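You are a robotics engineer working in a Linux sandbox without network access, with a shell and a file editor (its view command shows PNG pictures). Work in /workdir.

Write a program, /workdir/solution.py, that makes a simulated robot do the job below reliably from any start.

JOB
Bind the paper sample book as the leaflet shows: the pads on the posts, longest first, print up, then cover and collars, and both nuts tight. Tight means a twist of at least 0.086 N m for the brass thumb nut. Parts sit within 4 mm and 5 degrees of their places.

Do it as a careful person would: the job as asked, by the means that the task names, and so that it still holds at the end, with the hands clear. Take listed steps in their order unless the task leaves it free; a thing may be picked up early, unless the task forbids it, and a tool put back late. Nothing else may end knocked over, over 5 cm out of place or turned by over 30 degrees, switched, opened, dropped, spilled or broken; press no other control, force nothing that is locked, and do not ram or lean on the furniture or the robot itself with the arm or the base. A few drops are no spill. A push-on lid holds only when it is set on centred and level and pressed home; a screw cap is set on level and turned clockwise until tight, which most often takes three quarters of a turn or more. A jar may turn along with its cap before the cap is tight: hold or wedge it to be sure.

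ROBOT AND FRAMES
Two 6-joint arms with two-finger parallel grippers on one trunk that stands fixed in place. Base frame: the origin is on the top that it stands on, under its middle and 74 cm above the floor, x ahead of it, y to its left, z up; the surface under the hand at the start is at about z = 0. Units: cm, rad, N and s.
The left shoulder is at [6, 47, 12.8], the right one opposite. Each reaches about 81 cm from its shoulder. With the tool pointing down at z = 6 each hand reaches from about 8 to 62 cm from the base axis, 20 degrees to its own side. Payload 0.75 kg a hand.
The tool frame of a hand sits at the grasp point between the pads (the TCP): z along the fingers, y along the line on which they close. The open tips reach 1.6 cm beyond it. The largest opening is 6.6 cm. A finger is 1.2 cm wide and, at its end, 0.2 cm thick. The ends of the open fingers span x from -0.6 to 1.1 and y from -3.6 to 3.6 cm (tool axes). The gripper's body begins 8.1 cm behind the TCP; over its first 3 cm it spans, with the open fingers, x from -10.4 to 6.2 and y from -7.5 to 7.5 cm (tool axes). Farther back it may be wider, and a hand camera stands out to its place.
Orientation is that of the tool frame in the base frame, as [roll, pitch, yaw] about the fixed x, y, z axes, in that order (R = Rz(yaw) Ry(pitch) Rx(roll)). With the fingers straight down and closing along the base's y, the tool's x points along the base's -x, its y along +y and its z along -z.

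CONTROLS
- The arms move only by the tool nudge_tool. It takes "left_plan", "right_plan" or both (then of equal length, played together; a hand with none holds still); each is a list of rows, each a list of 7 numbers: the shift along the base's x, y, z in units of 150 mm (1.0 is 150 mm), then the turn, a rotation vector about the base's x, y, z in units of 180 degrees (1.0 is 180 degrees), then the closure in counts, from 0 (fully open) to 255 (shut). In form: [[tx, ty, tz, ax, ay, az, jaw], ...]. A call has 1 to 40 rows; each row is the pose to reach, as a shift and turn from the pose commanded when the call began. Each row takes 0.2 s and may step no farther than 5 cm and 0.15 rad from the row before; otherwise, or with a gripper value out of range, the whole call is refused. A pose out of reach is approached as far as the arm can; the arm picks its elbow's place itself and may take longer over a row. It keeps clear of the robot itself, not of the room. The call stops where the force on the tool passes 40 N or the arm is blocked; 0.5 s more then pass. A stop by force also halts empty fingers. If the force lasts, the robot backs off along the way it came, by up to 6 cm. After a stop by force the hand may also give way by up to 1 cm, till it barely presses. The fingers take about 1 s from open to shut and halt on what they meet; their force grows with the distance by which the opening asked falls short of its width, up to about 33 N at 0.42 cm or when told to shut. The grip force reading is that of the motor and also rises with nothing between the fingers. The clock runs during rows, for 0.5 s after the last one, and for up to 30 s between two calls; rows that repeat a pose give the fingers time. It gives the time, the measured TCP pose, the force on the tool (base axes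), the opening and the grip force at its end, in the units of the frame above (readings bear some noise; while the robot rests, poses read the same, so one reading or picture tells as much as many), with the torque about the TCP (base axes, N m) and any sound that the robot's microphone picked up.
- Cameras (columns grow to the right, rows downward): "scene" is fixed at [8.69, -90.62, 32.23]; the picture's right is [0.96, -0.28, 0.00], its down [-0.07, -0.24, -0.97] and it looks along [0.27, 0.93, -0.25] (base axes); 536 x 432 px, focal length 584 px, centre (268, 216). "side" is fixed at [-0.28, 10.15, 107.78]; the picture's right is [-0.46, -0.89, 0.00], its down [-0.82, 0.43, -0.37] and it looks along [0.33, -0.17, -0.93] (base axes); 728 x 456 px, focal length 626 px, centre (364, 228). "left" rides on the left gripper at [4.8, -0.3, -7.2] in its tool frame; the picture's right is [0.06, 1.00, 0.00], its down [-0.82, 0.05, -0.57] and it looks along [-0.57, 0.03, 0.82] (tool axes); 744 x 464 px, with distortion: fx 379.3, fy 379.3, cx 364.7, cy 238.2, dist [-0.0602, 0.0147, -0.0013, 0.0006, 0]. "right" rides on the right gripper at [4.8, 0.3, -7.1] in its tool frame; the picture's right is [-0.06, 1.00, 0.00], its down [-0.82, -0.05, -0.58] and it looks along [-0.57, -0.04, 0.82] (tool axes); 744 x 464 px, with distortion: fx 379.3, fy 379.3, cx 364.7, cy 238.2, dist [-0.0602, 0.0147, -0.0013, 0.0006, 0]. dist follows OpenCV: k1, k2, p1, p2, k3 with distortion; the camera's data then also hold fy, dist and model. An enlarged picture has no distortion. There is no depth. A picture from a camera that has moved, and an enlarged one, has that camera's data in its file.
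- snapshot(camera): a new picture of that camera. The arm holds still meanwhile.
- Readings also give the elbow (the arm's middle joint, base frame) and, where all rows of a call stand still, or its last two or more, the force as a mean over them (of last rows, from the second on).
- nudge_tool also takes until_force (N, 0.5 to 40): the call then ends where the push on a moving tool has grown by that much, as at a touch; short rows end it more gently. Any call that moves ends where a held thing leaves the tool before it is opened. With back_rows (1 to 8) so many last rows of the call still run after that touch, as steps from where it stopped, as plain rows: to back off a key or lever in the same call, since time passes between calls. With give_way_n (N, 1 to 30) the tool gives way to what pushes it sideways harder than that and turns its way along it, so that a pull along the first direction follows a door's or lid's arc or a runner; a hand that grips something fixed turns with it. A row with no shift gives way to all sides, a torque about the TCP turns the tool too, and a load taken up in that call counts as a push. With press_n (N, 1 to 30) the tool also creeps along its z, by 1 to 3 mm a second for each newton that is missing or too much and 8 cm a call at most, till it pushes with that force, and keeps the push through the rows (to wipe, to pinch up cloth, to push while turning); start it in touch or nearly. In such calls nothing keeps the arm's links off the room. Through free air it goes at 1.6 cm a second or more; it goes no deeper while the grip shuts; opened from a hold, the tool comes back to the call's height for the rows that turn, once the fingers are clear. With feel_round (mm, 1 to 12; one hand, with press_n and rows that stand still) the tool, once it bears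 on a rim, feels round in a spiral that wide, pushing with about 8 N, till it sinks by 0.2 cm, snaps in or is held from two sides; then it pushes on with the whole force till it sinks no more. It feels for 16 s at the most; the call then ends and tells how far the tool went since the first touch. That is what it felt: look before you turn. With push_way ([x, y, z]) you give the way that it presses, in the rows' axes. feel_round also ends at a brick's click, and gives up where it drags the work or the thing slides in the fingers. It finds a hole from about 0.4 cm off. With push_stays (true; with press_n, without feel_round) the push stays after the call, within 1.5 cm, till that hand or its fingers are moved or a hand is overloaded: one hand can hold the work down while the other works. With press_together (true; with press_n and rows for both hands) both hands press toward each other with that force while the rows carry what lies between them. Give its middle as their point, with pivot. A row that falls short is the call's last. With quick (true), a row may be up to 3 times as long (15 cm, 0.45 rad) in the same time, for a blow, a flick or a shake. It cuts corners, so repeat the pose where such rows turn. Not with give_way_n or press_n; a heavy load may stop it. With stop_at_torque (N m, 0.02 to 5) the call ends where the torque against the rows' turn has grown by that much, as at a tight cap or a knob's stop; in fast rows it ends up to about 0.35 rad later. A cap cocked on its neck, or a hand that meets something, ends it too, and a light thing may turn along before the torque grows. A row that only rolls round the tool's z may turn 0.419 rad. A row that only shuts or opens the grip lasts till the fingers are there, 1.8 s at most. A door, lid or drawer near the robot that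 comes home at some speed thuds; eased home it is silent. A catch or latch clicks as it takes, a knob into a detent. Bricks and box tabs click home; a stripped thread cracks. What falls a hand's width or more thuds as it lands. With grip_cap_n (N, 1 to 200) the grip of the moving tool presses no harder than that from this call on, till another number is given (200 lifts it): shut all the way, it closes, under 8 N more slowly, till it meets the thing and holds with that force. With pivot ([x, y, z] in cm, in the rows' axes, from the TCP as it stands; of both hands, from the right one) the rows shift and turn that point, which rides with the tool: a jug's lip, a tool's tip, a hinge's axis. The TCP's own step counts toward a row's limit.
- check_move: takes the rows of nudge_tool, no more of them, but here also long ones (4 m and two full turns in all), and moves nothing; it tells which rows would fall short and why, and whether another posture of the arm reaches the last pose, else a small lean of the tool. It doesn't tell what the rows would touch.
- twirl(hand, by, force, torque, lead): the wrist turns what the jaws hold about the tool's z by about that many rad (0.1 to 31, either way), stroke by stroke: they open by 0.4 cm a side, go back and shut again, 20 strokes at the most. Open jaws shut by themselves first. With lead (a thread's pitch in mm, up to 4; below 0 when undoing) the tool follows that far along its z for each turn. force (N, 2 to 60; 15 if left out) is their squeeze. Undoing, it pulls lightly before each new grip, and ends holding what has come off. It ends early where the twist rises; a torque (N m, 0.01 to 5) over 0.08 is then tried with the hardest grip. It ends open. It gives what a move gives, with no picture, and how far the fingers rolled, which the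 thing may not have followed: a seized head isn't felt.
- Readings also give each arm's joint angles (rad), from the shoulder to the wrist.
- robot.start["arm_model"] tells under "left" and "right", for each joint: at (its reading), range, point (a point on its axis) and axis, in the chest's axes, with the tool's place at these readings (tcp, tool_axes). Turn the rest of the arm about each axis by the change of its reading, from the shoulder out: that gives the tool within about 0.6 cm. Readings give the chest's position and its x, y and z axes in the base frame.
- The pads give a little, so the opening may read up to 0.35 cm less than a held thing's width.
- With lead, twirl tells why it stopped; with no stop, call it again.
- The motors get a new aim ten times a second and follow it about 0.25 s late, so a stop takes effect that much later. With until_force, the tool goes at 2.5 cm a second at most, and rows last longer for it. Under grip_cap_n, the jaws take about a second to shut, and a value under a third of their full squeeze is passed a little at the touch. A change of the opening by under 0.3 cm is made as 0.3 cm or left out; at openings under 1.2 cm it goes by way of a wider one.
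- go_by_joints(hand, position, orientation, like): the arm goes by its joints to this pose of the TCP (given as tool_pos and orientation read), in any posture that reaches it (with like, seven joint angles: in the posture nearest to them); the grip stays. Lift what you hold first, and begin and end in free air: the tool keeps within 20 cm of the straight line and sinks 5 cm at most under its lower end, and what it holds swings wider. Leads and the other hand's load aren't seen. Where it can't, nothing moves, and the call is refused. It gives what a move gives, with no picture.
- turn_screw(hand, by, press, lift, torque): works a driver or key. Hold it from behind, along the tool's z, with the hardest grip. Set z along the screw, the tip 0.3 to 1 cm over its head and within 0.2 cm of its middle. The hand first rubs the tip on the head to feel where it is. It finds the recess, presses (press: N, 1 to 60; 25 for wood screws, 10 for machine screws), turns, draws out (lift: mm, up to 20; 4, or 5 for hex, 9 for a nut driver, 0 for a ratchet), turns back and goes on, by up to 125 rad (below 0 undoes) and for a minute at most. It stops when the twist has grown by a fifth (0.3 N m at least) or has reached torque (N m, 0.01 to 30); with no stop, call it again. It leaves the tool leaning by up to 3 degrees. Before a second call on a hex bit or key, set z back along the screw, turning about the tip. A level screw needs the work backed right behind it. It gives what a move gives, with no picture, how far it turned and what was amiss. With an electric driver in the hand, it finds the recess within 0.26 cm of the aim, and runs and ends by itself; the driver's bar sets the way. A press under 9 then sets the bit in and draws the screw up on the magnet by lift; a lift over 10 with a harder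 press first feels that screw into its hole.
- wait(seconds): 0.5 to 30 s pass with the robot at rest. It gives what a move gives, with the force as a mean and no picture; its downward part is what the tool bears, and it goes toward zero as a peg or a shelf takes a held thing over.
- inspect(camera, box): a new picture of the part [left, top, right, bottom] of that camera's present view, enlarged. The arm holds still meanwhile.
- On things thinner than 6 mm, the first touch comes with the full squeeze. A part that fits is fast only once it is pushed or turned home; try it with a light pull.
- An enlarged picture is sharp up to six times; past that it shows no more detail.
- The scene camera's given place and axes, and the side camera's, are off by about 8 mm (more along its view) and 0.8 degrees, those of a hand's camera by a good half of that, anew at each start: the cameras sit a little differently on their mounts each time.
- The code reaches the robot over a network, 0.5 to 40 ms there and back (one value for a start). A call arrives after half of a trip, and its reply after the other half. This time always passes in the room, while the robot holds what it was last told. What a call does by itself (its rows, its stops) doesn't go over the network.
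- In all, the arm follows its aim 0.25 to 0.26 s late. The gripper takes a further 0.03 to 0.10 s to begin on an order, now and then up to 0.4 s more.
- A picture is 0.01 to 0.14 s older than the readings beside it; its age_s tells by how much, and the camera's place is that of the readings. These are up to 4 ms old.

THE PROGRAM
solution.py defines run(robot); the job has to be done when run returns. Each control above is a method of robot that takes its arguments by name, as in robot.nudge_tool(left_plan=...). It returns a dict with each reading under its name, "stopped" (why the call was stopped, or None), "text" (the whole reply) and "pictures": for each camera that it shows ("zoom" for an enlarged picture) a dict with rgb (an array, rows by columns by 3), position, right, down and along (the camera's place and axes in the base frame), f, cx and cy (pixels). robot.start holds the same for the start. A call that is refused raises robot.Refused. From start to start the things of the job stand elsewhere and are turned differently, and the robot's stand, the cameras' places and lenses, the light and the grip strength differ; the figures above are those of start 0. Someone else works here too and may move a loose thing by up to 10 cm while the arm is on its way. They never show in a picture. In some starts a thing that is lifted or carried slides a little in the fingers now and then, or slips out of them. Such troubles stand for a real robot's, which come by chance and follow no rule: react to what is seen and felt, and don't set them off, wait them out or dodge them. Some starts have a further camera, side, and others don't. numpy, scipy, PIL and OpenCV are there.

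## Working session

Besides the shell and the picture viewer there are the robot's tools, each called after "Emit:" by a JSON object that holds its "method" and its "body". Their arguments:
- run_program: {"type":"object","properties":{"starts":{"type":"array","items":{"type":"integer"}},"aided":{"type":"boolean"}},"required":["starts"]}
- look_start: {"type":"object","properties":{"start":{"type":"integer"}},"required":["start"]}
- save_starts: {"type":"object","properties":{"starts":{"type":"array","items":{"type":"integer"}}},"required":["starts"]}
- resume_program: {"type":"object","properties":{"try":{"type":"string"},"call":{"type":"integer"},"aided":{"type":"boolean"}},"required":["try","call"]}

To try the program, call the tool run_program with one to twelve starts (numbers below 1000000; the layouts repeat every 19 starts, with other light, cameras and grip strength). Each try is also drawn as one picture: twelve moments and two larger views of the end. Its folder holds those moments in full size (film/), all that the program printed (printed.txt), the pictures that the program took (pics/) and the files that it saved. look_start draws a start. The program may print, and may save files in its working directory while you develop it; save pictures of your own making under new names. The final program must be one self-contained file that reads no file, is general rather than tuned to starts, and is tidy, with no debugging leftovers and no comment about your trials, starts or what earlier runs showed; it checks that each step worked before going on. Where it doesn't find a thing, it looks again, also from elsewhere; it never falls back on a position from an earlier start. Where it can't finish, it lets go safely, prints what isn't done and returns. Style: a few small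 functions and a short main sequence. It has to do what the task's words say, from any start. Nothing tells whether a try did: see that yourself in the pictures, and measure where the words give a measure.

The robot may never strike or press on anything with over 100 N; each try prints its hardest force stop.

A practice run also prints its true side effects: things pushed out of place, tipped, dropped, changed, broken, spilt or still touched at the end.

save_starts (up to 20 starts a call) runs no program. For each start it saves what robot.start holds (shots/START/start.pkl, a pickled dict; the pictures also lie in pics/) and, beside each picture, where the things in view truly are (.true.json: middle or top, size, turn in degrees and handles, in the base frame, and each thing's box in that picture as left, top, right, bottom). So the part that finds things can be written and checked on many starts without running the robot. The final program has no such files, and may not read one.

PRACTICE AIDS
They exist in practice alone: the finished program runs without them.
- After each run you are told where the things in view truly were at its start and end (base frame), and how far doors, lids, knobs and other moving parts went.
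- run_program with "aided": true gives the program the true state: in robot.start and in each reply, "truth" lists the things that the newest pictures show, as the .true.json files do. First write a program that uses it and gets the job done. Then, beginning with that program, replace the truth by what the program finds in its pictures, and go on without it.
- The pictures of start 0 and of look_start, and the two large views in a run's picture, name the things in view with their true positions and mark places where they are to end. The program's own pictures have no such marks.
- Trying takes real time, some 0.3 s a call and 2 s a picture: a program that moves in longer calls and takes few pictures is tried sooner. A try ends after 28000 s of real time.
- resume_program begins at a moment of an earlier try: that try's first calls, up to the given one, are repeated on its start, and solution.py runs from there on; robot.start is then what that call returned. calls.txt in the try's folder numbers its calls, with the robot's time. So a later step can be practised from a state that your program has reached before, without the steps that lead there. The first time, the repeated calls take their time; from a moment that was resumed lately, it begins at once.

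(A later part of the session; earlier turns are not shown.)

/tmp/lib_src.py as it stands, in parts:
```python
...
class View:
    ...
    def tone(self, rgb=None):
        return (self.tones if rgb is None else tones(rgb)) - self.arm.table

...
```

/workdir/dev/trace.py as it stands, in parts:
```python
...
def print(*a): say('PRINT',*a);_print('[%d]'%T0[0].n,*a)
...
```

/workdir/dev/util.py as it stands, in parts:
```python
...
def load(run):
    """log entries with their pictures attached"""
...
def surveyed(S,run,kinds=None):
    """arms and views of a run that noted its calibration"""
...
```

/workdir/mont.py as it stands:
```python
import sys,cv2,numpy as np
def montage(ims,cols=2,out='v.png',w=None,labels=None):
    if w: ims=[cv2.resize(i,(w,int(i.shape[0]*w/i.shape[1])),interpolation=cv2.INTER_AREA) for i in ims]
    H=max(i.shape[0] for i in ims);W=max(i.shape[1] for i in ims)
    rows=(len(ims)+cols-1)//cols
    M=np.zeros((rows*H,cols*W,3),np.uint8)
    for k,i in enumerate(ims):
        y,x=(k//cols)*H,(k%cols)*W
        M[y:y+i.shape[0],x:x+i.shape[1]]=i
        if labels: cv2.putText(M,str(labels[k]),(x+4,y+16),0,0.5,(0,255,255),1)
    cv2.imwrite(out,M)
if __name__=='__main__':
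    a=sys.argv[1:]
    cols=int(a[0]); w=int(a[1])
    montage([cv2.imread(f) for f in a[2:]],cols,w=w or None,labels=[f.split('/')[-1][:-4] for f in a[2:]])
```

```bash
cd /workdir && cat src/g_plan.py src/h_handle.py src/i_main.py; cat dev/trace.py dev/test2.py dev/devlog.py mk.sh
```

```text
# ---------------------------------------------------------------- planning

class Bench:
    """The arms, and what they have seen of the table."""

    def __init__(self, robot):
        self.arms = [Arm(robot, side) for side in ("left", "right")]
        self.places, views = survey(self.arms)
        self.board, self.rounds = self.places["board"], 0
        self.take(views)

    def take(self, views):
        self.views, self.visited = views, []
        self.table = Table(views, self.board, [arm.points[0] for arm in self.arms])

    def look_again(self):
        """Look over the table anew, each time from other places."""
        self.rounds += 1
        self.take(look_round(self.arms, (0, 1, -1)[self.rounds % 3]))


def effort(table, arm, part, tools, room):
    """The cost of poses of the tool in which a part is taken from the table or left on it."""
    return arm.strain(raised(tools, 1.6)) + 2 * (1 + tools[..., 2, 2]) + table.risk(tools, part.width + 1.2, room)


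def free_spots(table, part):
    """Poses of a part on the bare table, by place and yaw, and how cramped they are."""
    room = table.room()
    places = [level(x, y, part.foot) for x in range(8, 48, 2) for y in range(-36, 37, 2)
              if room[cells(np.array([x, y]))] > 2 and (abs(y) < 15 or x % 4 == y % 4 == 0)]
    spots = np.array(places)[:, None] @ np.array([level(0, 0, 0, yaw) for yaw in TURNS])
    least = room[cells(spread(spots, part.points))].min(-1)
    return spots, np.where(least > 0.8, 2 * ramp(least, 3 + part.is_round, 0.8), np.inf)


def plan(bench, part, seats):
    """Choose an arm, a grasp and where the part goes: to a seat, or else to a spot on its way there.

    Returns the arm, the part's frame, the grasps for taking and leaving it, the target and whether that is a seat.
    """
    table, ways = bench.table, [(arm, *way) for arm in bench.arms for way in part.ways()]
    sources = np.array([part.place]) if getattr(part, "tipped", 0) == 1 else part.alike([part.place])
    targets = bench.board @ part.alike(seats)
    room = table.room(part.place)
    taking = np.array([effort(table, arm, part, sources @ first, room) for arm, first, _, _ in ways])
    over = raised(targets, POST_HEIGHT + BOARD_TOP + part.foot + 0.4 - targets[0, 2, 3])
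    leaving = np.array([arm.strain(over @ last) + heading(targets) ** 2 + (0 if suits else np.inf)
                        for arm, _, last, suits in ways])
    direct = np.isfinite(taking.min(1) + leaving.min(1)).any()
    if not direct:
        targets, cramped = free_spots(table, part)
        there = np.array([effort(table, arm, part, targets @ last, table.room()) for arm, _, last, _ in ways])
        if part.upright:
            onward = (there + leaving.min(1)[:, None, None]).min(0)
            onward = onward.min(1, keepdims=True) if part.is_round else onward
        else:
            onward = np.roll(there, len(TURNS) // 2, 2)
        leaving, targets = (there + onward + cramped).reshape(len(ways), -1), targets.reshape(-1, 4, 4)
    total = taking.min(1) + leaving.min(1)
    best = total.argmin()
    check(np.isfinite(total[best]), "no hand can get at it")
    arm, first, last, _ = ways[best]
    return arm, sources[taking[best].argmin()], first, last, targets[leaving[best].argmin()], direct


# ---------------------------------------------------------------- handling

def travel(bench, arm, goal, load=np.zeros((0, 3))):
    """Go to a pose, high enough for the hand and the points of its load to pass over everything."""
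    for other in bench.arms:
        if other is not arm:
            park(other)
    points, end = np.vstack([hand_points(arm.opening), load]), arm.posture(goal)
    needs = {bow: bench.table.clear_height(arm.course(arm.true, arm.q, end, 16, bow), points) for bow in (0, 8, -8)}
    bow = min(needs, key=lambda bow: max(needs[bow], 14))
    height = min(needs[bow], 20)
    if arm.tool[2, 3] < height - 0.5:
        arm.move(raised(arm.tool, height - arm.tool[2, 3]))
    arm.move(raised(goal, max(height - goal[2, 3], 0)), bow=bow)
    if goal[2, 3] < height:
        arm.move(goal)


def in_hand(part, view, held):
    """The part's pose in the tool's frame, measured from a guess."""
    fit = part.fit(view, view.tool @ held, True)
    check(fit and abs(view.arm.opening - part.width) < 0.35, "it does not sit in the fingers")
    return inv(view.tool) @ fit.pose


def pick(bench, arm, part, source, grasp):
    """Take a part. Returns its pose in the tool's frame, or None if it does not lie as planned for."""
    part.place, upright = source, part.upright
    travel(bench, arm, source @ grasp @ pose((0, 0, -9)))
    arm.grip(part.jaw)
    fit = part.examine(arm.look(source[:3, 3], part.zoom))
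    if fit and part.upright == upright and norm(gap(source, fit.pose) * [1, 1, 1, 5, 5, 5]) < 2.5:
        arm.move(raised(fit.pose @ grasp, 2))
        fit = part.fit(arm.look(fit.pose[:3, 3], part.zoom), fit.pose)
    elif fit:
        part.place = fit.pose
        return None
    part.place = fit and fit.pose
    check(fit, "it is not where it was seen")
    arm.lower(raised(part.place @ grasp, -0.15 * part.is_round))
    arm.grip(SHUT)
    check(abs(arm.opening - part.width) < 0.3, "the fingers missed it")
    held = inv(arm.tool) @ part.place
    arm.move(raised(arm.tool, 4), 1.5)
    return in_hand(part, arm.look(apply(arm.tool, held[:3, 3]), part.zoom), held)


def let_go(arm, part):
    arm.grip(part.jaw)
    arm.move(raised(arm.tool, 3), 1.5)


def put_down(bench, arm, part, held, spot, grasp):
    travel(bench, arm, raised(spot @ grasp, 2), apply(held, part.points))
    arm.lower(raised(spot @ grasp, -0.15))
    let_go(arm, part)
    part.place = spot


def find_posts(view, board, sides):
    """The board's pose from the tips of its posts."""
    fit = Fit(view, lambda eye: [(post_outline(eye, y, POST_HEIGHT - 1.2), brass) for y in sides], board,
              [0.3, 0.3, 0.3, 1e-4, 1e-4, 0.01], (20, 12, 6, 4, 3))
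    check(fit.share > 0.6, "the posts are not to be seen")
    return fit.pose


def thread(bench, arm, part, held, target):
    """Feed the held part onto the posts and lower it to its target."""
    seat = inv(bench.board) @ target
    above = raised(seat, POST_HEIGHT + part.foot + 0.4 - seat[2, 3])
    for _ in range(4):
        travel(bench, arm, bench.board @ above @ pose(part.stand_off) @ inv(held), apply(held, part.points))
        view = arm.look(apply(bench.board @ above, np.multiply(part.stand_off, 0.6)), 2)
        held = in_hand(part, view, held)
        bench.board = find_posts(view, bench.board, (-POST_Y, POST_Y))
        start = bench.board @ above
        arm.move(start @ inv(held), 1)
        arm.settle(held, start, 0.03)
        for _ in range(4):
            if (arm.tool @ held)[2, 3] > start[2, 3] - 1.1:
                arm.sink(0.5)
        held = in_hand(part, arm.look(apply(arm.tool, held[:3, 3]), 2), held)
        if (arm.tool @ held)[2, 3] < start[2, 3] - 0.75:
            break
    else:
        raise Mishap("it does not go onto the posts")
    arm.press(bench.board @ seat @ inv(held))
    let_go(arm, part)


def is_seated(bench, arm, part, target):
    travel(bench, arm, raised(target, 11.5 - target[2, 3]) @ part.ways()[1][0] @ pose((0, 0, -1)))
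    fit = part.fit(arm.look(target[:3, 3], part.zoom), target)
    return fit and norm(gap(target, fit.pose)[:3]) < 0.4


def recover(bench, arm, part):
    """After a mishap, put down what the hand holds, or else open it."""
    if arm.jaw == SHUT and arm.opening > part.width - 0.5:
        grasp = part.ways()[0][1]
        spots, cramped = free_spots(bench.table, part)
        cost = cramped + effort(bench.table, arm, part, spots @ grasp, bench.table.room())
        put_down(bench, arm, part, inv(grasp), spots.reshape(-1, 4, 4)[cost.argmin()], grasp)
    elif arm.jaw == SHUT:
        part.place = None
        let_go(arm, part)


def install(bench, part, seats):
    """Bring a part from wherever it lies to one of the seats, and strike that seat off."""
    for _ in range(10):
        arm = bench.arms[0]
        try:
            if part.place is None and part.is_round:
                part.place = part.find(bench)
            if part.place is None:
                bench.look_again()
                part.place = part.find(bench)
            check(part.place is not None, "it is nowhere to be seen")
            arm, source, first, last, target, direct = plan(bench, part, seats)
            held = pick(bench, arm, part, source, first)
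            if held is not None and not direct:
                put_down(bench, arm, part, held, target, last)
            elif held is not None:
                thread(bench, arm, part, held, target)
                part.place = None
                check(is_seated(bench, arm, part, target), "it is not at its place")
                seats.pop(np.argmin([norm((bench.board @ seat - target)[:3, 3]) for seat in seats]))
                return True
        except Mishap as mishap:
            print(f"{part.name}: {mishap}")
            recover(bench, arm, part)
    return False

import functools, os
T0=[None]
def fmt(g): return '%s %s'%((g[:3]*10).round(1),np.degrees(g[3:]).round(1))
TRACE=[]
def say(*a):
    TRACE.append('[%d] '%(T0[0].n if T0[0] else 0)+' '.join(str(x) for x in a))
def dump(name,v,fits):
    im=v.rgb[...,::-1].copy()
    for f in fits:
        for p,h,s in zip(v.pixels(apply(f.pose,f.points)),f.hits,f.shown):
            if s: cv2.circle(im,tuple(np.int32(np.clip(p,-999,9999)*16)),18,(0,255,0) if h else (0,0,255),-1,cv2.LINE_AA,4)
    cv2.imwrite('d%04d_%s.jpg'%(T0[0].n,name.replace(' ','')),im)
LAST=[None]
_fit=Fit.__init__
def fit_init(s,view,parts,guess,*a,**k):
    _fit(s,view,parts,guess,*a,**k);s.guess=guess;LAST[0]=s
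Fit.__init__=fit_init
def wrap(owner,name,after):
    f=owner[name] if isinstance(owner,dict) else getattr(owner,name)
    @functools.wraps(f)
    def g(*a,**k):
        try: r=f(*a,**k)
        except Mishap as e:
            after(e,*a,**k);raise
        after(r,*a,**k);return r
    if isinstance(owner,dict): owner[name]=g
    else: setattr(owner,name,g)
def fitnote(tag,ok,part_name):
    f=LAST[0];say(' ',tag,'ok' if ok else 'BAD','%.2f'%f.share,fmt(gap(f.guess,f.pose)),'at',f.pose[:3,3].round(2));dump(part_name+'_'+tag,f.view,[f])
def part_fit(r,part,view,guess,held=False):
    import sys as _s
    if _s._getframe(2).f_code.co_name!='examine_at': fitnote('held' if held else 'fit',r is not None,part.name)
for K in (Sheet,Collar,Nut): wrap(K,'fit',part_fit)
def ex(r,part,view):
    if r: LAST[0]=r;fitnote('examine%d'%getattr(part,'tipped',0),True,part.name)
    else: say('  examine none');dump(part.name+'_none',view,[])
wrap(Round,'examine',ex)
G=globals()
wrap(G,'find_posts',lambda r,*a:fitnote('posts',not isinstance(r,Mishap),'post'))
def planned(r,bench,part,seats):
    if isinstance(r,Mishap): return say('PLAN FAIL',part.name,part.place[:3,3].round(1))
    arm,src,f,l,tg,direct=r
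    say('PLAN',part.name,arm.side,'from',src[:3,3].round(1),np.degrees(heading(src)).round(),'tilt',np.degrees(np.arccos(-f[2,2])).round(),'to',tg[:3,3].round(1),np.degrees(heading(tg)).round(),direct)
wrap(G,'plan',planned)
wrap(Arm,'settle',lambda r,a,held,goal,w:say('  settle',r,fmt(gap(goal,a.tool@held))))
wrap(Arm,'press',lambda r,a,goal:say('  press',fmt(gap(goal,a.tool)),a.reply[a.side+'_wrist_force']))
wrap(Arm,'sink',lambda r,a,*x,**k:say('  sink',a.tool[:3,3].round(2),a.reply[a.side+'_wrist_force']))
wrap(Arm,'grip',lambda r,a,j:say('  grip',j,a.opening,a.tool[:3,3].round(2)) if j==SHUT else None)
_print=print
def print(*a): say('PRINT',*a);_print('[%d]'%T0[0].n,*a)
def keep(robot,**state):
    state['arms']=[{k:v for k,v in a.__dict__.items() if k not in('robot','reply')} for a in state['bench'].arms]
    b=state.pop('bench');state['bench']=dict(board=b.board,places=b.places,rounds=b.rounds,visited=b.visited,table=b.table.__dict__)
    state['views']=[(b.arms.index(v.arm),{k:x for k,x in v.__dict__.items() if k not in('arm','tones')}) for v in b.views]
    pickle.dump(state,open('state_%04d.pkl'%robot.n,'wb'));say('STATE',robot.n)
def restore(robot,path):
    st=pickle.load(open(path,'rb'));b=Bench.__new__(Bench);b.__dict__.update(st['bench']);b.table=Table.__new__(Table);b.table.__dict__.update(st['bench']['table'])
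    b.arms=[]
    for d in st['arms']:
        a=Arm.__new__(Arm);a.__dict__.update(d);a.robot=robot;a.take(robot.start);b.arms.append(a)
    b.views=[]
    for i,d in st['views']:
        v=View.__new__(View);v.__dict__.update(d);v.arm=b.arms[i];v.tones=tones(cv2.GaussianBlur(v.rgb,(3,3),0));b.views.append(v)
    return b,st
_run=globals().get('run')
def run(robot):
    robot=T0[0]=Log(robot)
    try: (globals().get('main') or _run)(robot)
    finally:
        robot.save();open('trace.txt','w').write('\n'.join(TRACE)+'\n')

def main(robot):
    robot.note('pic',what='survey')
    bench=Bench(robot)
    robot.note('cal',cal=[(a.errors.copy(),a.lens) for a in bench.arms],places=dict(bench.places));robot.note('pic',what='work')
    for name,top in zip(SHEETS,STACK):
        if not install(bench,Sheet(name,bench.places.get(name)),[pose((0,0,top))]): print('gave up',name);return
    keep(robot,bench=bench)
    print('sheets done')
import pickle, time
class Log:
    """dev wrapper: records calls and replies"""
    def __init__(s, robot):
        s._r=robot; s.log=[]; s.Refused=robot.Refused; s.start=robot.start; s.n=0
        s.log.append(dict(n=0,name='start',args={},rep=s._slim(robot.start)))
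    def _slim(s,q):
        d={k:v for k,v in q.items() if k!='pictures'}
        d['pictures']={c:{k:v for k,v in p.items() if k!='rgb'} for c,p in q.get('pictures',{}).items()}
        return d
    def __getattr__(s,name):
        f=getattr(s._r,name)
        def g(**kw):
            s.n+=1
            q=f(**kw)
            s.log.append(dict(n=s.n,name=name,args=kw,rep=s._slim(q)))
            return q
        return g
    def note(s,tag,**kw):
        s.log.append(dict(n=s.n,name='note',tag=tag,args=kw,rep={}))
    def save(s):
        pickle.dump(s.log,open('log.pkl','wb'))
#!/bin/bash
cd /workdir; cat src/*.py dev/devlog.py dev/trace.py "$@" > solution.py; python -m pyflakes solution.py 2>/dev/null | head; python -c "import solution"
```

```bash
cd /workdir && cat runs/012_start40/trace.txt | cut -c1-170; ls runs/012_start40 | head -100; tail -30 runs/012_start40/calls.txt | cut -c1-200
```

```text
[28] PLAN black pad right from [ 33.6 -34.8   2. ] -18.0 tilt 0.0 to [20.  -4.   0.6] 45.0 False
[31]   fit ok 1.00 [-0.4  0.6  1.5] [-0.7 -0.8  0. ] at [ 33.56 -34.73   2.15]
[33]   fit ok 1.00 [0.2 0.4 0. ] [0.4 0.3 0.1] at [ 33.58 -34.69   2.16]
[36]   press [-2.9 -1.6 -1.6] [-0.2  0.3  0.1] [1.4, -0.8, 3.6]
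[37]   grip 255 5.5 [ 31.35 -34.21   2.81]
[39]   held ok 0.98 [-2.1 -2.8  0.1] [ 0.   0.2 -1.8] at [ 33.26 -35.19   6.21]
[46]   press [1.1 0.9 4.2] [ 0.8 -0.3 -0.1] [1.1, 3.0, 20.6]
[48] PLAN black pad left from [20.  -4.   0.6] 45.0 tilt 0.0 to [40.6 10.   1.6] 0.0 True
[53]   fit ok 0.96 [1.2 1.5 0.3] [ 0.1  0.3 -1. ] at [20.12 -3.85  0.63]
[55]   fit ok 0.98 [-0.2 -0.1 -0.5] [ 0.1 -0.1 -0.1] at [20.1  -3.86  0.58]
[59]   press [-1.5  2.1  1.5] [-0.   0.1 -0.1] [-1.3, 7.5, 10.3]
[60]   grip 255 5.5 [18.53 -5.09  1.65]
[62]   held ok 0.94 [-2.3  1.3  0.3] [-0.1 -0.   0.9] at [20.03 -3.62  3.66]
[65]   held ok 0.96 [0. 0. 0.] [-0.  -0.6 -0.1] at [36.78  9.69 10.23]
[65]   posts ok 0.89 [ 0.9 -0.9 -0.7] [-0.  -0.  -0.1] at [40.66  9.94  0.93]
[69]   settle True [-0.1 -0.2 -0.7] [-0.9  0.8 -0. ]
[70]   sink [38.77  9.93  9.87] [0.9, -1.6, 1.9]
[71]   sink [38.73  9.98  9.26] [-2.4, 1.9, 0.7]
[72]   sink [38.73 10.01  8.82] [-3.8, 2.1, 0.9]
[73]   held ok 0.81 [-0.  -0.   0.1] [-0.   0.1 -0. ] at [40.6  10.03  7.7 ]
[74]   press [-1.5  0.9  0.5] [-0.2  0.1 -0.1] [1.2, -2.9, 8.0]
[79]   fit ok 0.76 [-2.2  0.1  2.4] [1.  2.2 0.4] at [40.34 10.04  1.84]
[79] PLAN purple pad left from [42.5 52.7  2. ] -7.0 tilt 0.0 to [40.7  9.9  2.1] 0.0 True
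[83]   fit ok 1.00 [-0.4 -2.4 -0. ] [-0.2 -0.4 -0.1] at [42.43 52.43  2.  ]
[85]   fit ok 1.00 [ 0.8 -0.   0.1] [0.3 0.6 0.1] at [42.51 52.42  2.  ]
[88]   press [-0.6  0.2 -2. ] [0.1 0.  0.1] [1.5, -0.1, 2.6]
[89]   grip 255 5.5 [40.45 52.72  2.68]
[91]   held ok 0.96 [ 0.2  0.6 -0.3] [-0.   0.3  0.3] at [42.54 52.53  6.27]
[95]   held ok 0.98 [-0.1 -0.   0.1] [-0.  -0.3 -0.1] at [36.59  9.71  9.06]
[95]   posts ok 0.94 [-1.   0.4  0.5] [ 0.  -0.  -0.1] at [40.55  9.98  0.98]
[100]   settle True [-0.2 -0.2 -0.6] [0.6 1.3 0.1]
[101]   sink [38.45  9.92  8.8 ] [-3.1, 3.4, -0.7]
[102]   held ok 0.79 [ 0.  0. -0.] [-0.  -0.1  0.1] at [40.55  9.99  8.06]
[104]   press [ 0.3 -0.5  2.1] [-0.6 -0.  -0.2] [-1.4, 0.2, 18.7]
[109]   fit ok 0.81 [-1.1  0.7  0.8] [ 0.3  0.4 -0. ] at [40.54 10.01  2.21]
[109] PLAN blue pad left from [39.6 35.7  2. ] -7.0 tilt 0.0 to [40.6 10.   2.8] -0.0 True
[113]   fit ok 1.00 [ 0.  -1.3 -0.5] [-0.   0.2 -0. ] at [39.63 35.58  1.95]
[115]   fit ok 1.00 [ 0.4 -0.2  0.5] [-0.  -0.1 -0. ] at [39.67 35.56  2.  ]
[117]   press [ 0.1  0.1 -0.4] [ 0.2  0.1 -0.4] [-0.2, 0.7, 3.3]
[118]   grip 255 5.5 [37.7  35.79  2.83]
[120]   held ok 1.00 [ 0.   0.1 -0.3] [0.1 0.2 0.1] at [39.85 35.51  6.35]
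[123]   held ok 1.00 [-0.  0.  0.] [-0.1 -0.3 -0.1] at [36.92 10.12  8.85]
[123]   posts ok 0.90 [ 0.3 -0.6  0.1] [ 0.   0.  -0.1] at [40.59  9.92  1.  ]
[134]   settle False [ 0.8 -1.6  1.5] [1.6 0.7 0.2]
[135]   sink [38.61  9.83  8.63] [-4.7, 5.9, -0.5]
[136]   held ok 0.76 [-0. -0.  0.] [-0. -0. -0.] at [40.58  9.9   7.74]
[138]   press [ 0.5 -0.3  1. ] [-0.1 -0.5  0. ] [2.3, -5.0, 7.8]
[143]   fit ok 0.84 [ 0.6  0.8 -0.6] [ 0.3  0.  -0.6] at [40.61 10.05  2.72]
[143] PLAN teal pad right from [ 36.9 -17.8   2. ] -18.0 tilt 0.0 to [22.  -4.   0.6] 15.0 False
[147]   fit ok 1.00 [1.5 0.1 0.9] [-0.3 -0.4  0.1] at [ 37.03 -17.76   2.09]
[149]   fit ok 1.00 [-0.1  0.4  0.2] [0. 0. 0.] at [ 37.02 -17.71   2.12]
[154]   press [-0.8 -0.9 -0.8] [ 0.1  0.  -0.2] [1.8, 0.6, 3.2]
[155]   grip 255 5.5 [ 34.99 -17.16   2.86]
[157]   held ok 1.00 [-1.6 -1.2  0.2] [ 0.   0.3 -1.1] at [ 36.86 -17.83   5.98]
[162]   press [-0.4  0.3  4.1] [ 0.4 -0.1 -0. ] [-0.8, -1.6, 23.3]
[164] PLAN teal pad left from [22.  -4.   0.6] 15.0 tilt 0.0 to [40.6  9.9  3.4] -0.0 True
[169]   fit ok 1.00 [-0.9 -0.8  0. ] [ 0.2 -0.1 -0.8] at [21.91 -4.08  0.6 ]
[171]   fit ok 1.00 [-0.4  0.  -0.1] [-0.1  0.4  0. ] at [21.87 -4.07  0.6 ]
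[178]   press [0.7 0.6 1.5] [-0.  0.  0.] [-1.5, 9.9, 10.4]
[179]   grip 255 5.5 [19.91 -4.59  1.65]
[181]   held ok 1.00 [-0.9 -0.2  0. ] [-0.3 -0.   0.4] at [21.64 -4.04  3.73]
[184]   held ok 0.96 [0. 0. 0.] [-0.1 -0.4 -0. ] at [36.46  9.88 10.45]
[184]   posts ok 0.76 [ 0.4  0.8 -0.6] [-0.  -0.   0.1] at [40.62 10.    0.94]
[193]   settle True [-0.   0.1 -0.4] [-0.9  0.9  0. ]
[194]   sink [38.73  9.94 10.06] [0.7, 0.3, 2.3]
[195]   sink [38.69 10.    9.39] [-2.6, 1.9, 0.7]
[196]   sink [38.68 10.    8.66] [-4.9, 4.9, -1.1]
[197]   held ok 0.72 [-0.  0.  0.] [-0.2 -0.2 -0.2] at [40.54 10.06  7.57]
[198]   press [-1.1  0.4 -0.5] [ 0.1  0.2 -0.5] [1.4, -3.2, 10.3]
[203]   fit ok 0.84 [ 0.  -0.  -0.7] [0.2 0.1 1.2] at [40.59  9.91  3.33]
[203] PLAN green pad left from [39.2 44.4  2. ] -7.0 tilt 0.0 to [40.6 10.   3.9] -0.0 True
[207]   fit ok 1.00 [-0.4 -1.8 -0.1] [ 0.  -0.1 -0. ] at [39.16 44.25  1.99]
[209]   fit ok 1.00 [ 0.7 -0.3 -0. ] [ 0.1  0.3 -0. ] at [39.23 44.23  1.99]
[212]   press [0.3 0.1 1.4] [-0.   0.1  0.5] [-9.2, 1.3, 10.0]
[213]   grip 255 5.5 [37.47 44.55  3.02]
[215]   held ok 0.98 [ 1.9  1.4 -0.2] [0.  0.2 1.6] at [39.46 44.23  5.99]
[218]   held ok 0.96 [-0.1 -0.   0.1] [-0.  -0.4 -0.1] at [36.74 10.28  8.23]
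[218]   posts ok 0.90 [-0.4 -0.8  0.6] [ 0.  -0.  -0.2] at [40.58  9.91  1.  ]
[222]   settle True [0.2 0.1 0.6] [2.4 1.2 0. ]
[223]   sink [38.63  9.91  8.64] [-0.6, 0.5, 0.5]
[224]   held ok 0.75 [-0. -0.  0.] [ 0.  -0.1  0. ] at [40.55 10.01  7.54]
[225]   press [ 0.9  0.5 -1.1] [0.3 0.1 0.1] [2.7, -5.3, 6.0]
[230]   fit ok 0.81 [-0.3  0.1  1. ] [0.1 0.6 1. ] at [40.59 10.    4.04]
[230] PLAN yellow pad left from [38.2 -9.1  2. ] -18.0 tilt 24.0 to [40.6  9.9  4.6] -0.0 True
[234]   fit ok 1.00 [ 1.  -1.1 -1.8] [ 0.3  0.4 -0.1] at [38.3  -9.26  1.82]
[236]   fit ok 0.98 [-0.  -0.1  0. ] [-0.1  0.1 -0. ] at [38.29 -9.27  1.83]
[241]   press [ 0.5 -0.3  4.5] [-0.3 -0.2 -0.2] [0.2, -3.0, 8.8]
[242]   grip 255 5.47 [36.05 -8.33  3.06]
[244]   held BAD 0.85 [ 1.8  1.4 -0.3] [0.2 0.2 0.3] at [38.26 -8.89  4.6 ]
[244] PRINT yellow pad: it does not sit in the fingers
[250]   press [ 0.2 -0.3  3.5] [-0.2 -0.  -0.1] [0.3, -0.2, 0.7]
calls.txt
d0031_blackpad_fit.jpg
d0033_blackpad_fit.jpg
d0039_blackpad_held.jpg
d0053_blackpad_fit.jpg
d0055_blackpad_fit.jpg
d0062_blackpad_held.jpg
d0065_blackpad_held.jpg
d0065_post_posts.jpg
d0073_blackpad_held.jpg
d0079_blackpad_fit.jpg
d0083_purplepad_fit.jpg
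d0085_purplepad_fit.jpg
d0091_purplepad_held.jpg
d0095_post_posts.jpg
d0095_purplepad_held.jpg
d0102_purplepad_held.jpg
d0109_purplepad_fit.jpg
d0113_bluepad_fit.jpg
d0115_bluepad_fit.jpg
d0120_bluepad_held.jpg
d0123_bluepad_held.jpg
d0123_post_posts.jpg
d0136_bluepad_held.jpg
d0143_bluepad_fit.jpg
d0147_tealpad_fit.jpg
d0149_tealpad_fit.jpg
d0157_tealpad_held.jpg
d0169_tealpad_fit.jpg
d0171_tealpad_fit.jpg
d0181_tealpad_held.jpg
d0184_post_posts.jpg
d0184_tealpad_held.jpg
d0197_tealpad_held.jpg
d0203_tealpad_fit.jpg
d0207_greenpad_fit.jpg
d0209_greenpad_fit.jpg
d0215_greenpad_held.jpg
d0218_greenpad_held.jpg
d0218_post_posts.jpg
d0224_greenpad_held.jpg
d0230_greenpad_fit.jpg
d0234_yellowpad_fit.jpg
d0236_yellowpad_fit.jpg
d0244_yellowpad_held.jpg
film
film.png
log.pkl
pics
printed.txt
solution.py
trace.txt
221 353.2 s nudge_tool
222 355.1 s nudge_tool
223 356.7 s nudge_tool
224 356.7 s inspect
225 359.1 s nudge_tool
226 360.5 s nudge_tool
227 362.5 s nudge_tool
228 364.1 s nudge_tool
229 365.9 s nudge_tool
230 365.9 s snapshot
231 368.5 s nudge_tool
232 369.9 s nudge_tool
233 371.0 s nudge_tool
234 371.1 s snapshot
235 372.9 s nudge_tool
236 372.9 s snapshot
237 374.3 s nudge_tool
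238 375.7 s nudge_tool
239 377.0 s nudge_tool
240 378.8 s nudge_tool
241 380.1 s nudge_tool
242 381.5 s nudge_tool
243 383.2 s nudge_tool
244 383.3 s snapshot
245 384.8 s nudge_tool
246 388.5 s nudge_tool
247 390.3 s nudge_tool
248 391.6 s nudge_tool
249 393.4 s nudge_tool
250 394.6 s nudge_tool
```

```bash
cd /workdir && python mont.py 2 744 runs/012_start40/d0236*.jpg runs/012_start40/d0244*.jpg runs/012_start40/d0224*.jpg runs/012_start40/d0230*.jpg; cat runs/012_start40/printed.txt | tail -20; python - <<'E'
import pickle
L=pickle.load(open('runs/012_start40/log.pkl','rb'))
for e in L[-12:]:
    r=e['rep'];print(e['n'],e['name'],r.get('left_tool_pos'),r.get('left_wrist_force'),r.get('stopped'))
print(L[-1]['rep']['text'])
E
```

```text
    arm.lower(raised(spot @ grasp, -0.15))
    ~~~~~~~~~^^^^^^^^^^^^^^^^^^^^^^^^^^^^^
  File "solution.py", line 224, in lower
    self.press(goal)
    ~~~~~~~~~~^^^^^^
  File "solution.py", line 1079, in g
    try: r=f(*a,**k)
           ~^^^^^^^^
  File "solution.py", line 218, in press
    self.move(goal, 0.7)
    ~~~~~~~~~^^^^^^^^^^^
  File "solution.py", line 206, in move
    self.play([*aims, aims[-1]], **options)
    ~~~~~~~~~^^^^^^^^^^^^^^^^^^^^^^^^^^^^^^
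  File "solution.py", line 187, in play
    check(not self.reply["stopped"], self.reply["stopped"])
    ~~~~~^^^^^^^^^^^^^^^^^^^^^^^^^^^^^^^^^^^^^^^^^^^^^^^^^^
  File "solution.py", line 17, in check
    raise Mishap(trouble)
<run_path>.Mishap: stopped in row 4 (left hand): the force on the tool passed its limit at 40 N (the readings are from after the stop); the commanded pose is now the measured one
239 nudge_tool [35.8, -8.8, 4.89] [0.4, -1.9, -2.4] None
240 nudge_tool [35.81, -8.7, 3.61] [2.0, -6.7, 9.9] None
241 nudge_tool [35.84, -8.7, 3.62] [0.2, -3.0, 8.8] None
242 nudge_tool [36.05, -8.57, 3.61] [1.0, 0.2, 8.0] None
243 nudge_tool [35.89, -8.32, 6.41] [2.4, -5.4, -3.2] None
244 snapshot None None None
245 nudge_tool [35.78, -8.51, 9.86] [-1.4, 2.7, -3.6] None
246 nudge_tool [18.86, 24.61, 11.4] [2.8, -5.3, -1.3] None
247 nudge_tool [18.6, 25.19, 4.19] [0.5, 0.0, 3.7] None
248 nudge_tool [18.6, 25.16, 3.07] [-1.9, 1.4, 8.3] None
249 nudge_tool [18.56, 25.12, 1.68] [-5.0, 8.2, 35.5] None
250 nudge_tool [18.67, 24.95, 1.67] [0.3, -0.2, 0.7] stopped in row 4 (left hand): the force on the tool passed its limit at 40 N (the readings are from after the stop); the commanded pose is now the measured one
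time: 394.6
left_tool_pos: [18.67, 24.95, 1.67]
left_orientation: [3.108, 0.01, 2.501]
left_wrist_force: [0.3, -0.2, 0.7]
left_moment: [-0.14, -0.1, 0.03]
left_opening: 5.47
left_grip_force: 32.8
left_joint angles: [1.077, -0.047, 0.0, 2.414, -0.049, 0.782, 0.473]
left_elbow: [8.11, 42.99, 43.09]
right_tool_pos: [27.42, -40.79, 27.15]
right_orientation: [-3.11, 0.022, 3.026]
right_wrist_force: [-1.1, -0.3, -0.6]
right_moment: [0.02, 0.01, 0.01]
right_opening: 6.6
right_grip_force: 0.1
right_joint angles: [0.316, -0.443, 0.0, 1.859, -0.038, 1.721, 0.424]
right_elbow: [-1.1, -49.3, 42.5]
left joints allow a turn about the tool's z of: [3.491, -2.443]
chest position: [0.01, -0.02, 12.82]
chest axes: [[1.0, 0.0, 0.0], [0.0, 1.0, 0.0], [0.0, 0.0, 1.0]]
stops so far: 1, the hardest at 40 N
stopped in row 4 (left hand): the force on the tool passed its limit at 40 N (the readings are from after the stop); the commanded pose is now the measured one
```

View /workdir/v.png

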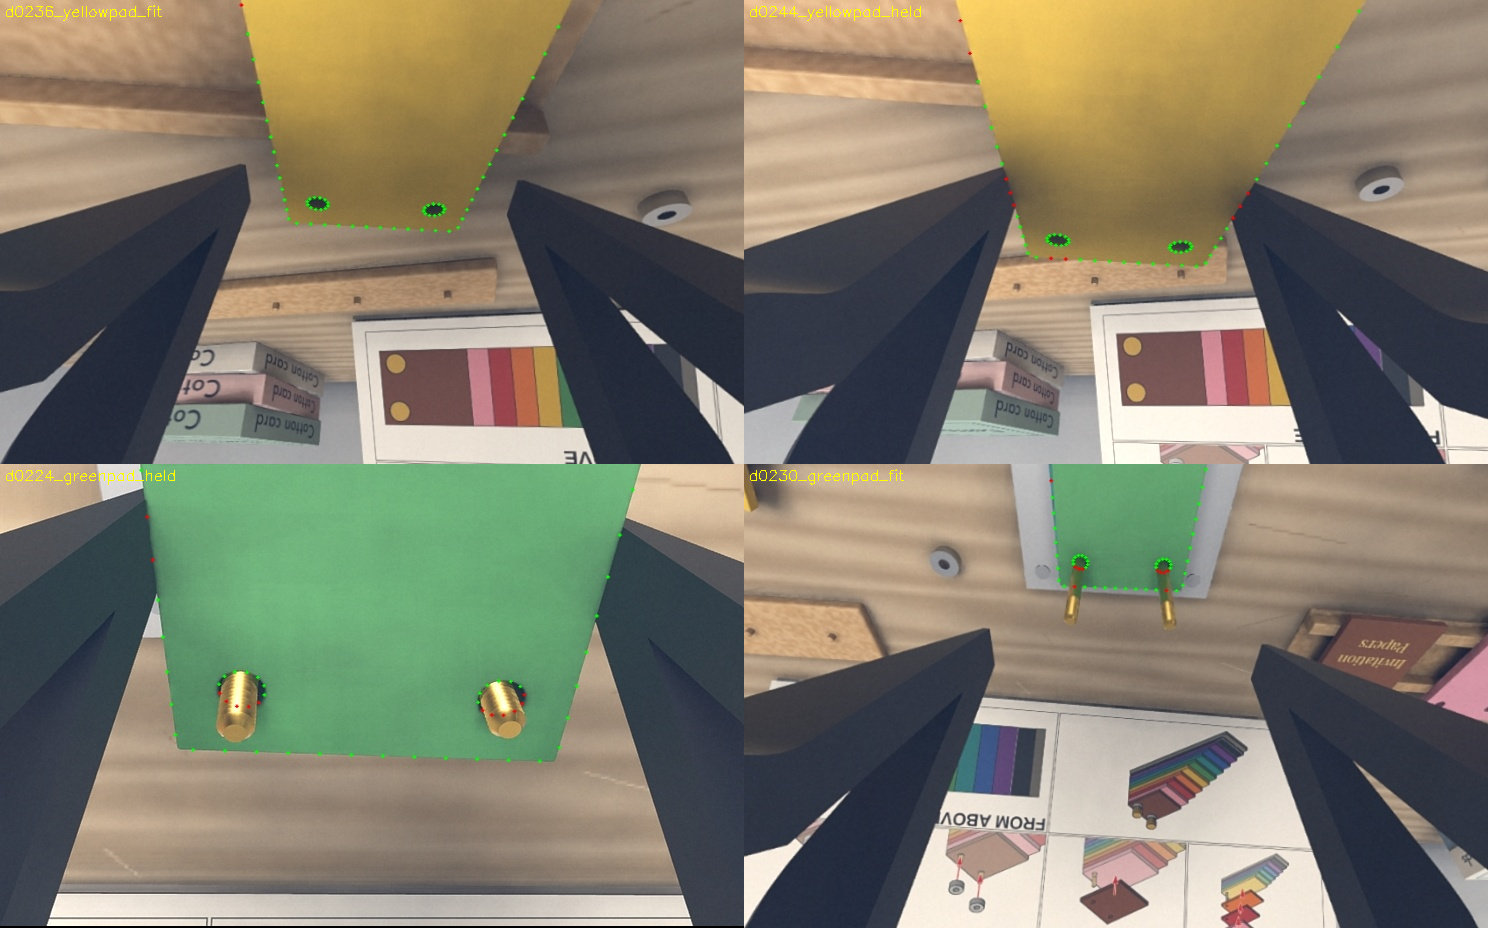

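```bash
cd /workdir && cat dev/util.py && ls runs/012_start40/pics | head -80 | tr '\n' ' '
```

```text
import numpy as np, pickle, cv2, glob, json, os, sys
sys.path.insert(0,'/workdir')
np.set_printoptions(precision=3,suppress=True,linewidth=200)
from mont import montage
def load(run):
    """log entries with their pictures attached"""
    L=pickle.load(open(run+'/log.pkl','rb'))
    files=sorted((f for f in glob.glob(run+'/pics/*.png') if not os.path.basename(f).startswith('000')),key=lambda f:int(os.path.basename(f).split('_')[0]))
    k=0; last=L[0]['rep']; out=[]; note={}
    for e in L[1:]:
        if e['name']=='note' and e['tag']=='pic': note=e['args']
        if 'left_tool_pos' in e['rep']: last=e['rep']
        for c,p in e['rep'].get('pictures',{}).items():
            if k>=len(files): break
            assert c in files[k],(c,files[k])
            out.append(dict(n=e['n'],cam=e['args'].get('camera'),kind=c,file=files[k],meta=p,read=last,note=note)); k+=1
    return L,out
def pic(e):
    p=dict(e['meta']); p['rgb']=cv2.imread(e['file'])[:,:,::-1].copy(); return p
class Fake:
    def __init__(s,L,run=None):
        s.start=dict(L[0]['rep'])
        if run:
            s.start['pictures']={c:dict(p,rgb=cv2.imread(f'{run}/pics/000_{c}.png')[:,:,::-1].copy()) for c,p in s.start['pictures'].items()}
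def lib(*names):
    import types
    m=types.ModuleType('S'); src=''.join(open(f).read() for f in sorted(glob.glob('/workdir/src/*.py')) if not names or os.path.basename(f)[0] in names)
    open('/tmp/lib_src.py','w').write(src)
    exec(compile(src,'/tmp/lib_src.py','exec'),m.__dict__); return m
def views(S,run,side,kinds=None):
    L,P=load(run); a=S.Arm(Fake(L),side); out=[]
    for e in P:
        if e['cam']!=side or (kinds and e['note'].get('what') not in kinds): continue
        a.take(e['read']); v=S.View(a,pic(e)); v.e=e; v.note=e['note']; out.append(v)
    sv=[v for v in out if v.note.get('what')=='survey']
    if sv: a.table=np.median(np.concatenate([S.tones(v.rgb[5:150:3,::3]).reshape(-1,3) for v in sv]),0)
    return L,a,out
def draw(S,v,fits,k=1,mask=True):
    im=cv2.resize(v.rgb[...,::-1],None,fx=k,fy=k,interpolation=cv2.INTER_CUBIC)
    if mask:
        c,_=cv2.findContours(cv2.resize(v.hidden,None,fx=k,fy=k),cv2.RETR_LIST,cv2.CHAIN_APPROX_NONE);cv2.drawContours(im,c,-1,(255,0,0),1)
    for f in fits:
        for p,h,s in zip(v.pixels(S.apply(f.pose,f.points)),f.hits,f.shown):
            if s: cv2.circle(im,tuple(np.int32(((p+.5)*k-.5)*16)),20,(0,255,0) if h else (0,0,255),-1,cv2.LINE_AA,4)
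    return im
def calibrated(S,run,kinds=None):
    CAL=pickle.load(open('/workdir/cal.pkl','rb'));arms=[];VV=[]
    for side,(e,l) in zip(('left','right'),CAL[run][0]):
        L,a,V=views(S,run,side,kinds);a.errors,a.lens=e,l;arms.append(a);VV+=V
    for v in VV:v.place()
    return L,arms,VV,CAL[run][1]
def surveyed(S,run,kinds=None):
    """arms and views of a run that noted its calibration"""
    L,P=load(run);note=[e for e in L if e.get('tag')=='cal'][0]['args'];F=Fake(L,run)
    arms=[S.Arm(F,s) for s in ('left','right')]
    for a,(e,l) in zip(arms,note['cal']):a.errors,a.lens=e,l
    V=[]
    for e in P:
        if kinds and e['note'].get('what') not in kinds: continue
        a=arms[e['cam']=='right'];a.take(e['read']);v=S.View(a,pic(e));v.e=e;v.note=e['note'];V.append(v)
    for a in arms: a.table=np.median(np.concatenate([S.tones(v.rgb[5:150:3,::3]).reshape(-1,3) for v in V if v.note.get('what')=='survey' and v.arm is a]),0)
    return L,arms,V,note['places']
000_left.json 000_left.png 000_right.json 000_right.png 000_scene.json 000_scene.png 000_side.json 000_side.png 005_left.json 005_left.png 007_left.json 007_left.png 010_left.json 010_left.png 012_left.json 012_left.png 015_left.json 015_left.png 017_left.json 017_left.png 021_right.json 021_right.png 024_right.json 024_right.png 026_right.json 026_right.png 028_right.json 028_right.png 031_right.json 031_right.png 033_right.json 033_right.png 039_right.json 039_right.png 041_right.json 041_right.png 049_right.json 049_right.png 067_left.json 067_left.png 069_left.json 069_left.png 078_left.json 078_left.png 081_zoom.json 081_zoom.png 091_zoom.json 091_zoom.png 098_left.json 098_left.png 103_left.json 103_left.png 105_left.json 105_left.png 112_left.json 112_left.png 117_zoom.json 117_zoom.png 125_zoom.json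 125_zoom.png 133_left.json 133_left.png 138_left.json 138_left.png 140_left.json 140_left.png 145_left.json 145_left.png 149_zoom.json 149_zoom.png 164_zoom.json 164_zoom.png 172_left.json 172_left.png 176_right.json 176_right.png 178_right.json 178_right.png 187_right.json 187_right.png 
```

```bash
cd /workdir && cat > an32.py <<'E'
from dev.util import *
S=lib()
L,arms,V,pl=surveyed(S,'runs/012_start40')
for v in V[-3:]:
    print(v.e['n'])
    for p in [(365,200),(365,150),(365,100),(365,30),(400,5)]:
        print('  ',p,v.tone()[p[1]-4:p[1]+4,p[0]-4:p[0]+4].mean((0,1)))
E
python an32.py
```

```text
234
   (365, 200) [ 0.009  0.002 -0.342]
   (365, 150) [ 0.076 -0.508 -0.27 ]
   (365, 100) [ 0.074 -0.483 -0.333]
   (365, 30) [ 0.077 -0.563 -0.207]
   (400, 5) [ 0.076 -0.562 -0.175]
236
   (365, 200) [ 0.061 -0.372 -0.526]
   (365, 150) [ 0.062 -0.423 -0.415]
   (365, 100) [ 0.077 -0.505 -0.318]
   (365, 30) [ 0.077 -0.58  -0.155]
   (400, 5) [ 0.077 -0.578 -0.17 ]
244
   (365, 200) [ 0.054 -0.323 -0.444]
   (365, 150) [ 0.065 -0.438 -0.307]
   (365, 100) [ 0.073 -0.493 -0.21 ]
   (365, 30) [ 0.071 -0.536 -0.073]
   (400, 5) [ 0.076 -0.545 -0.065]
```

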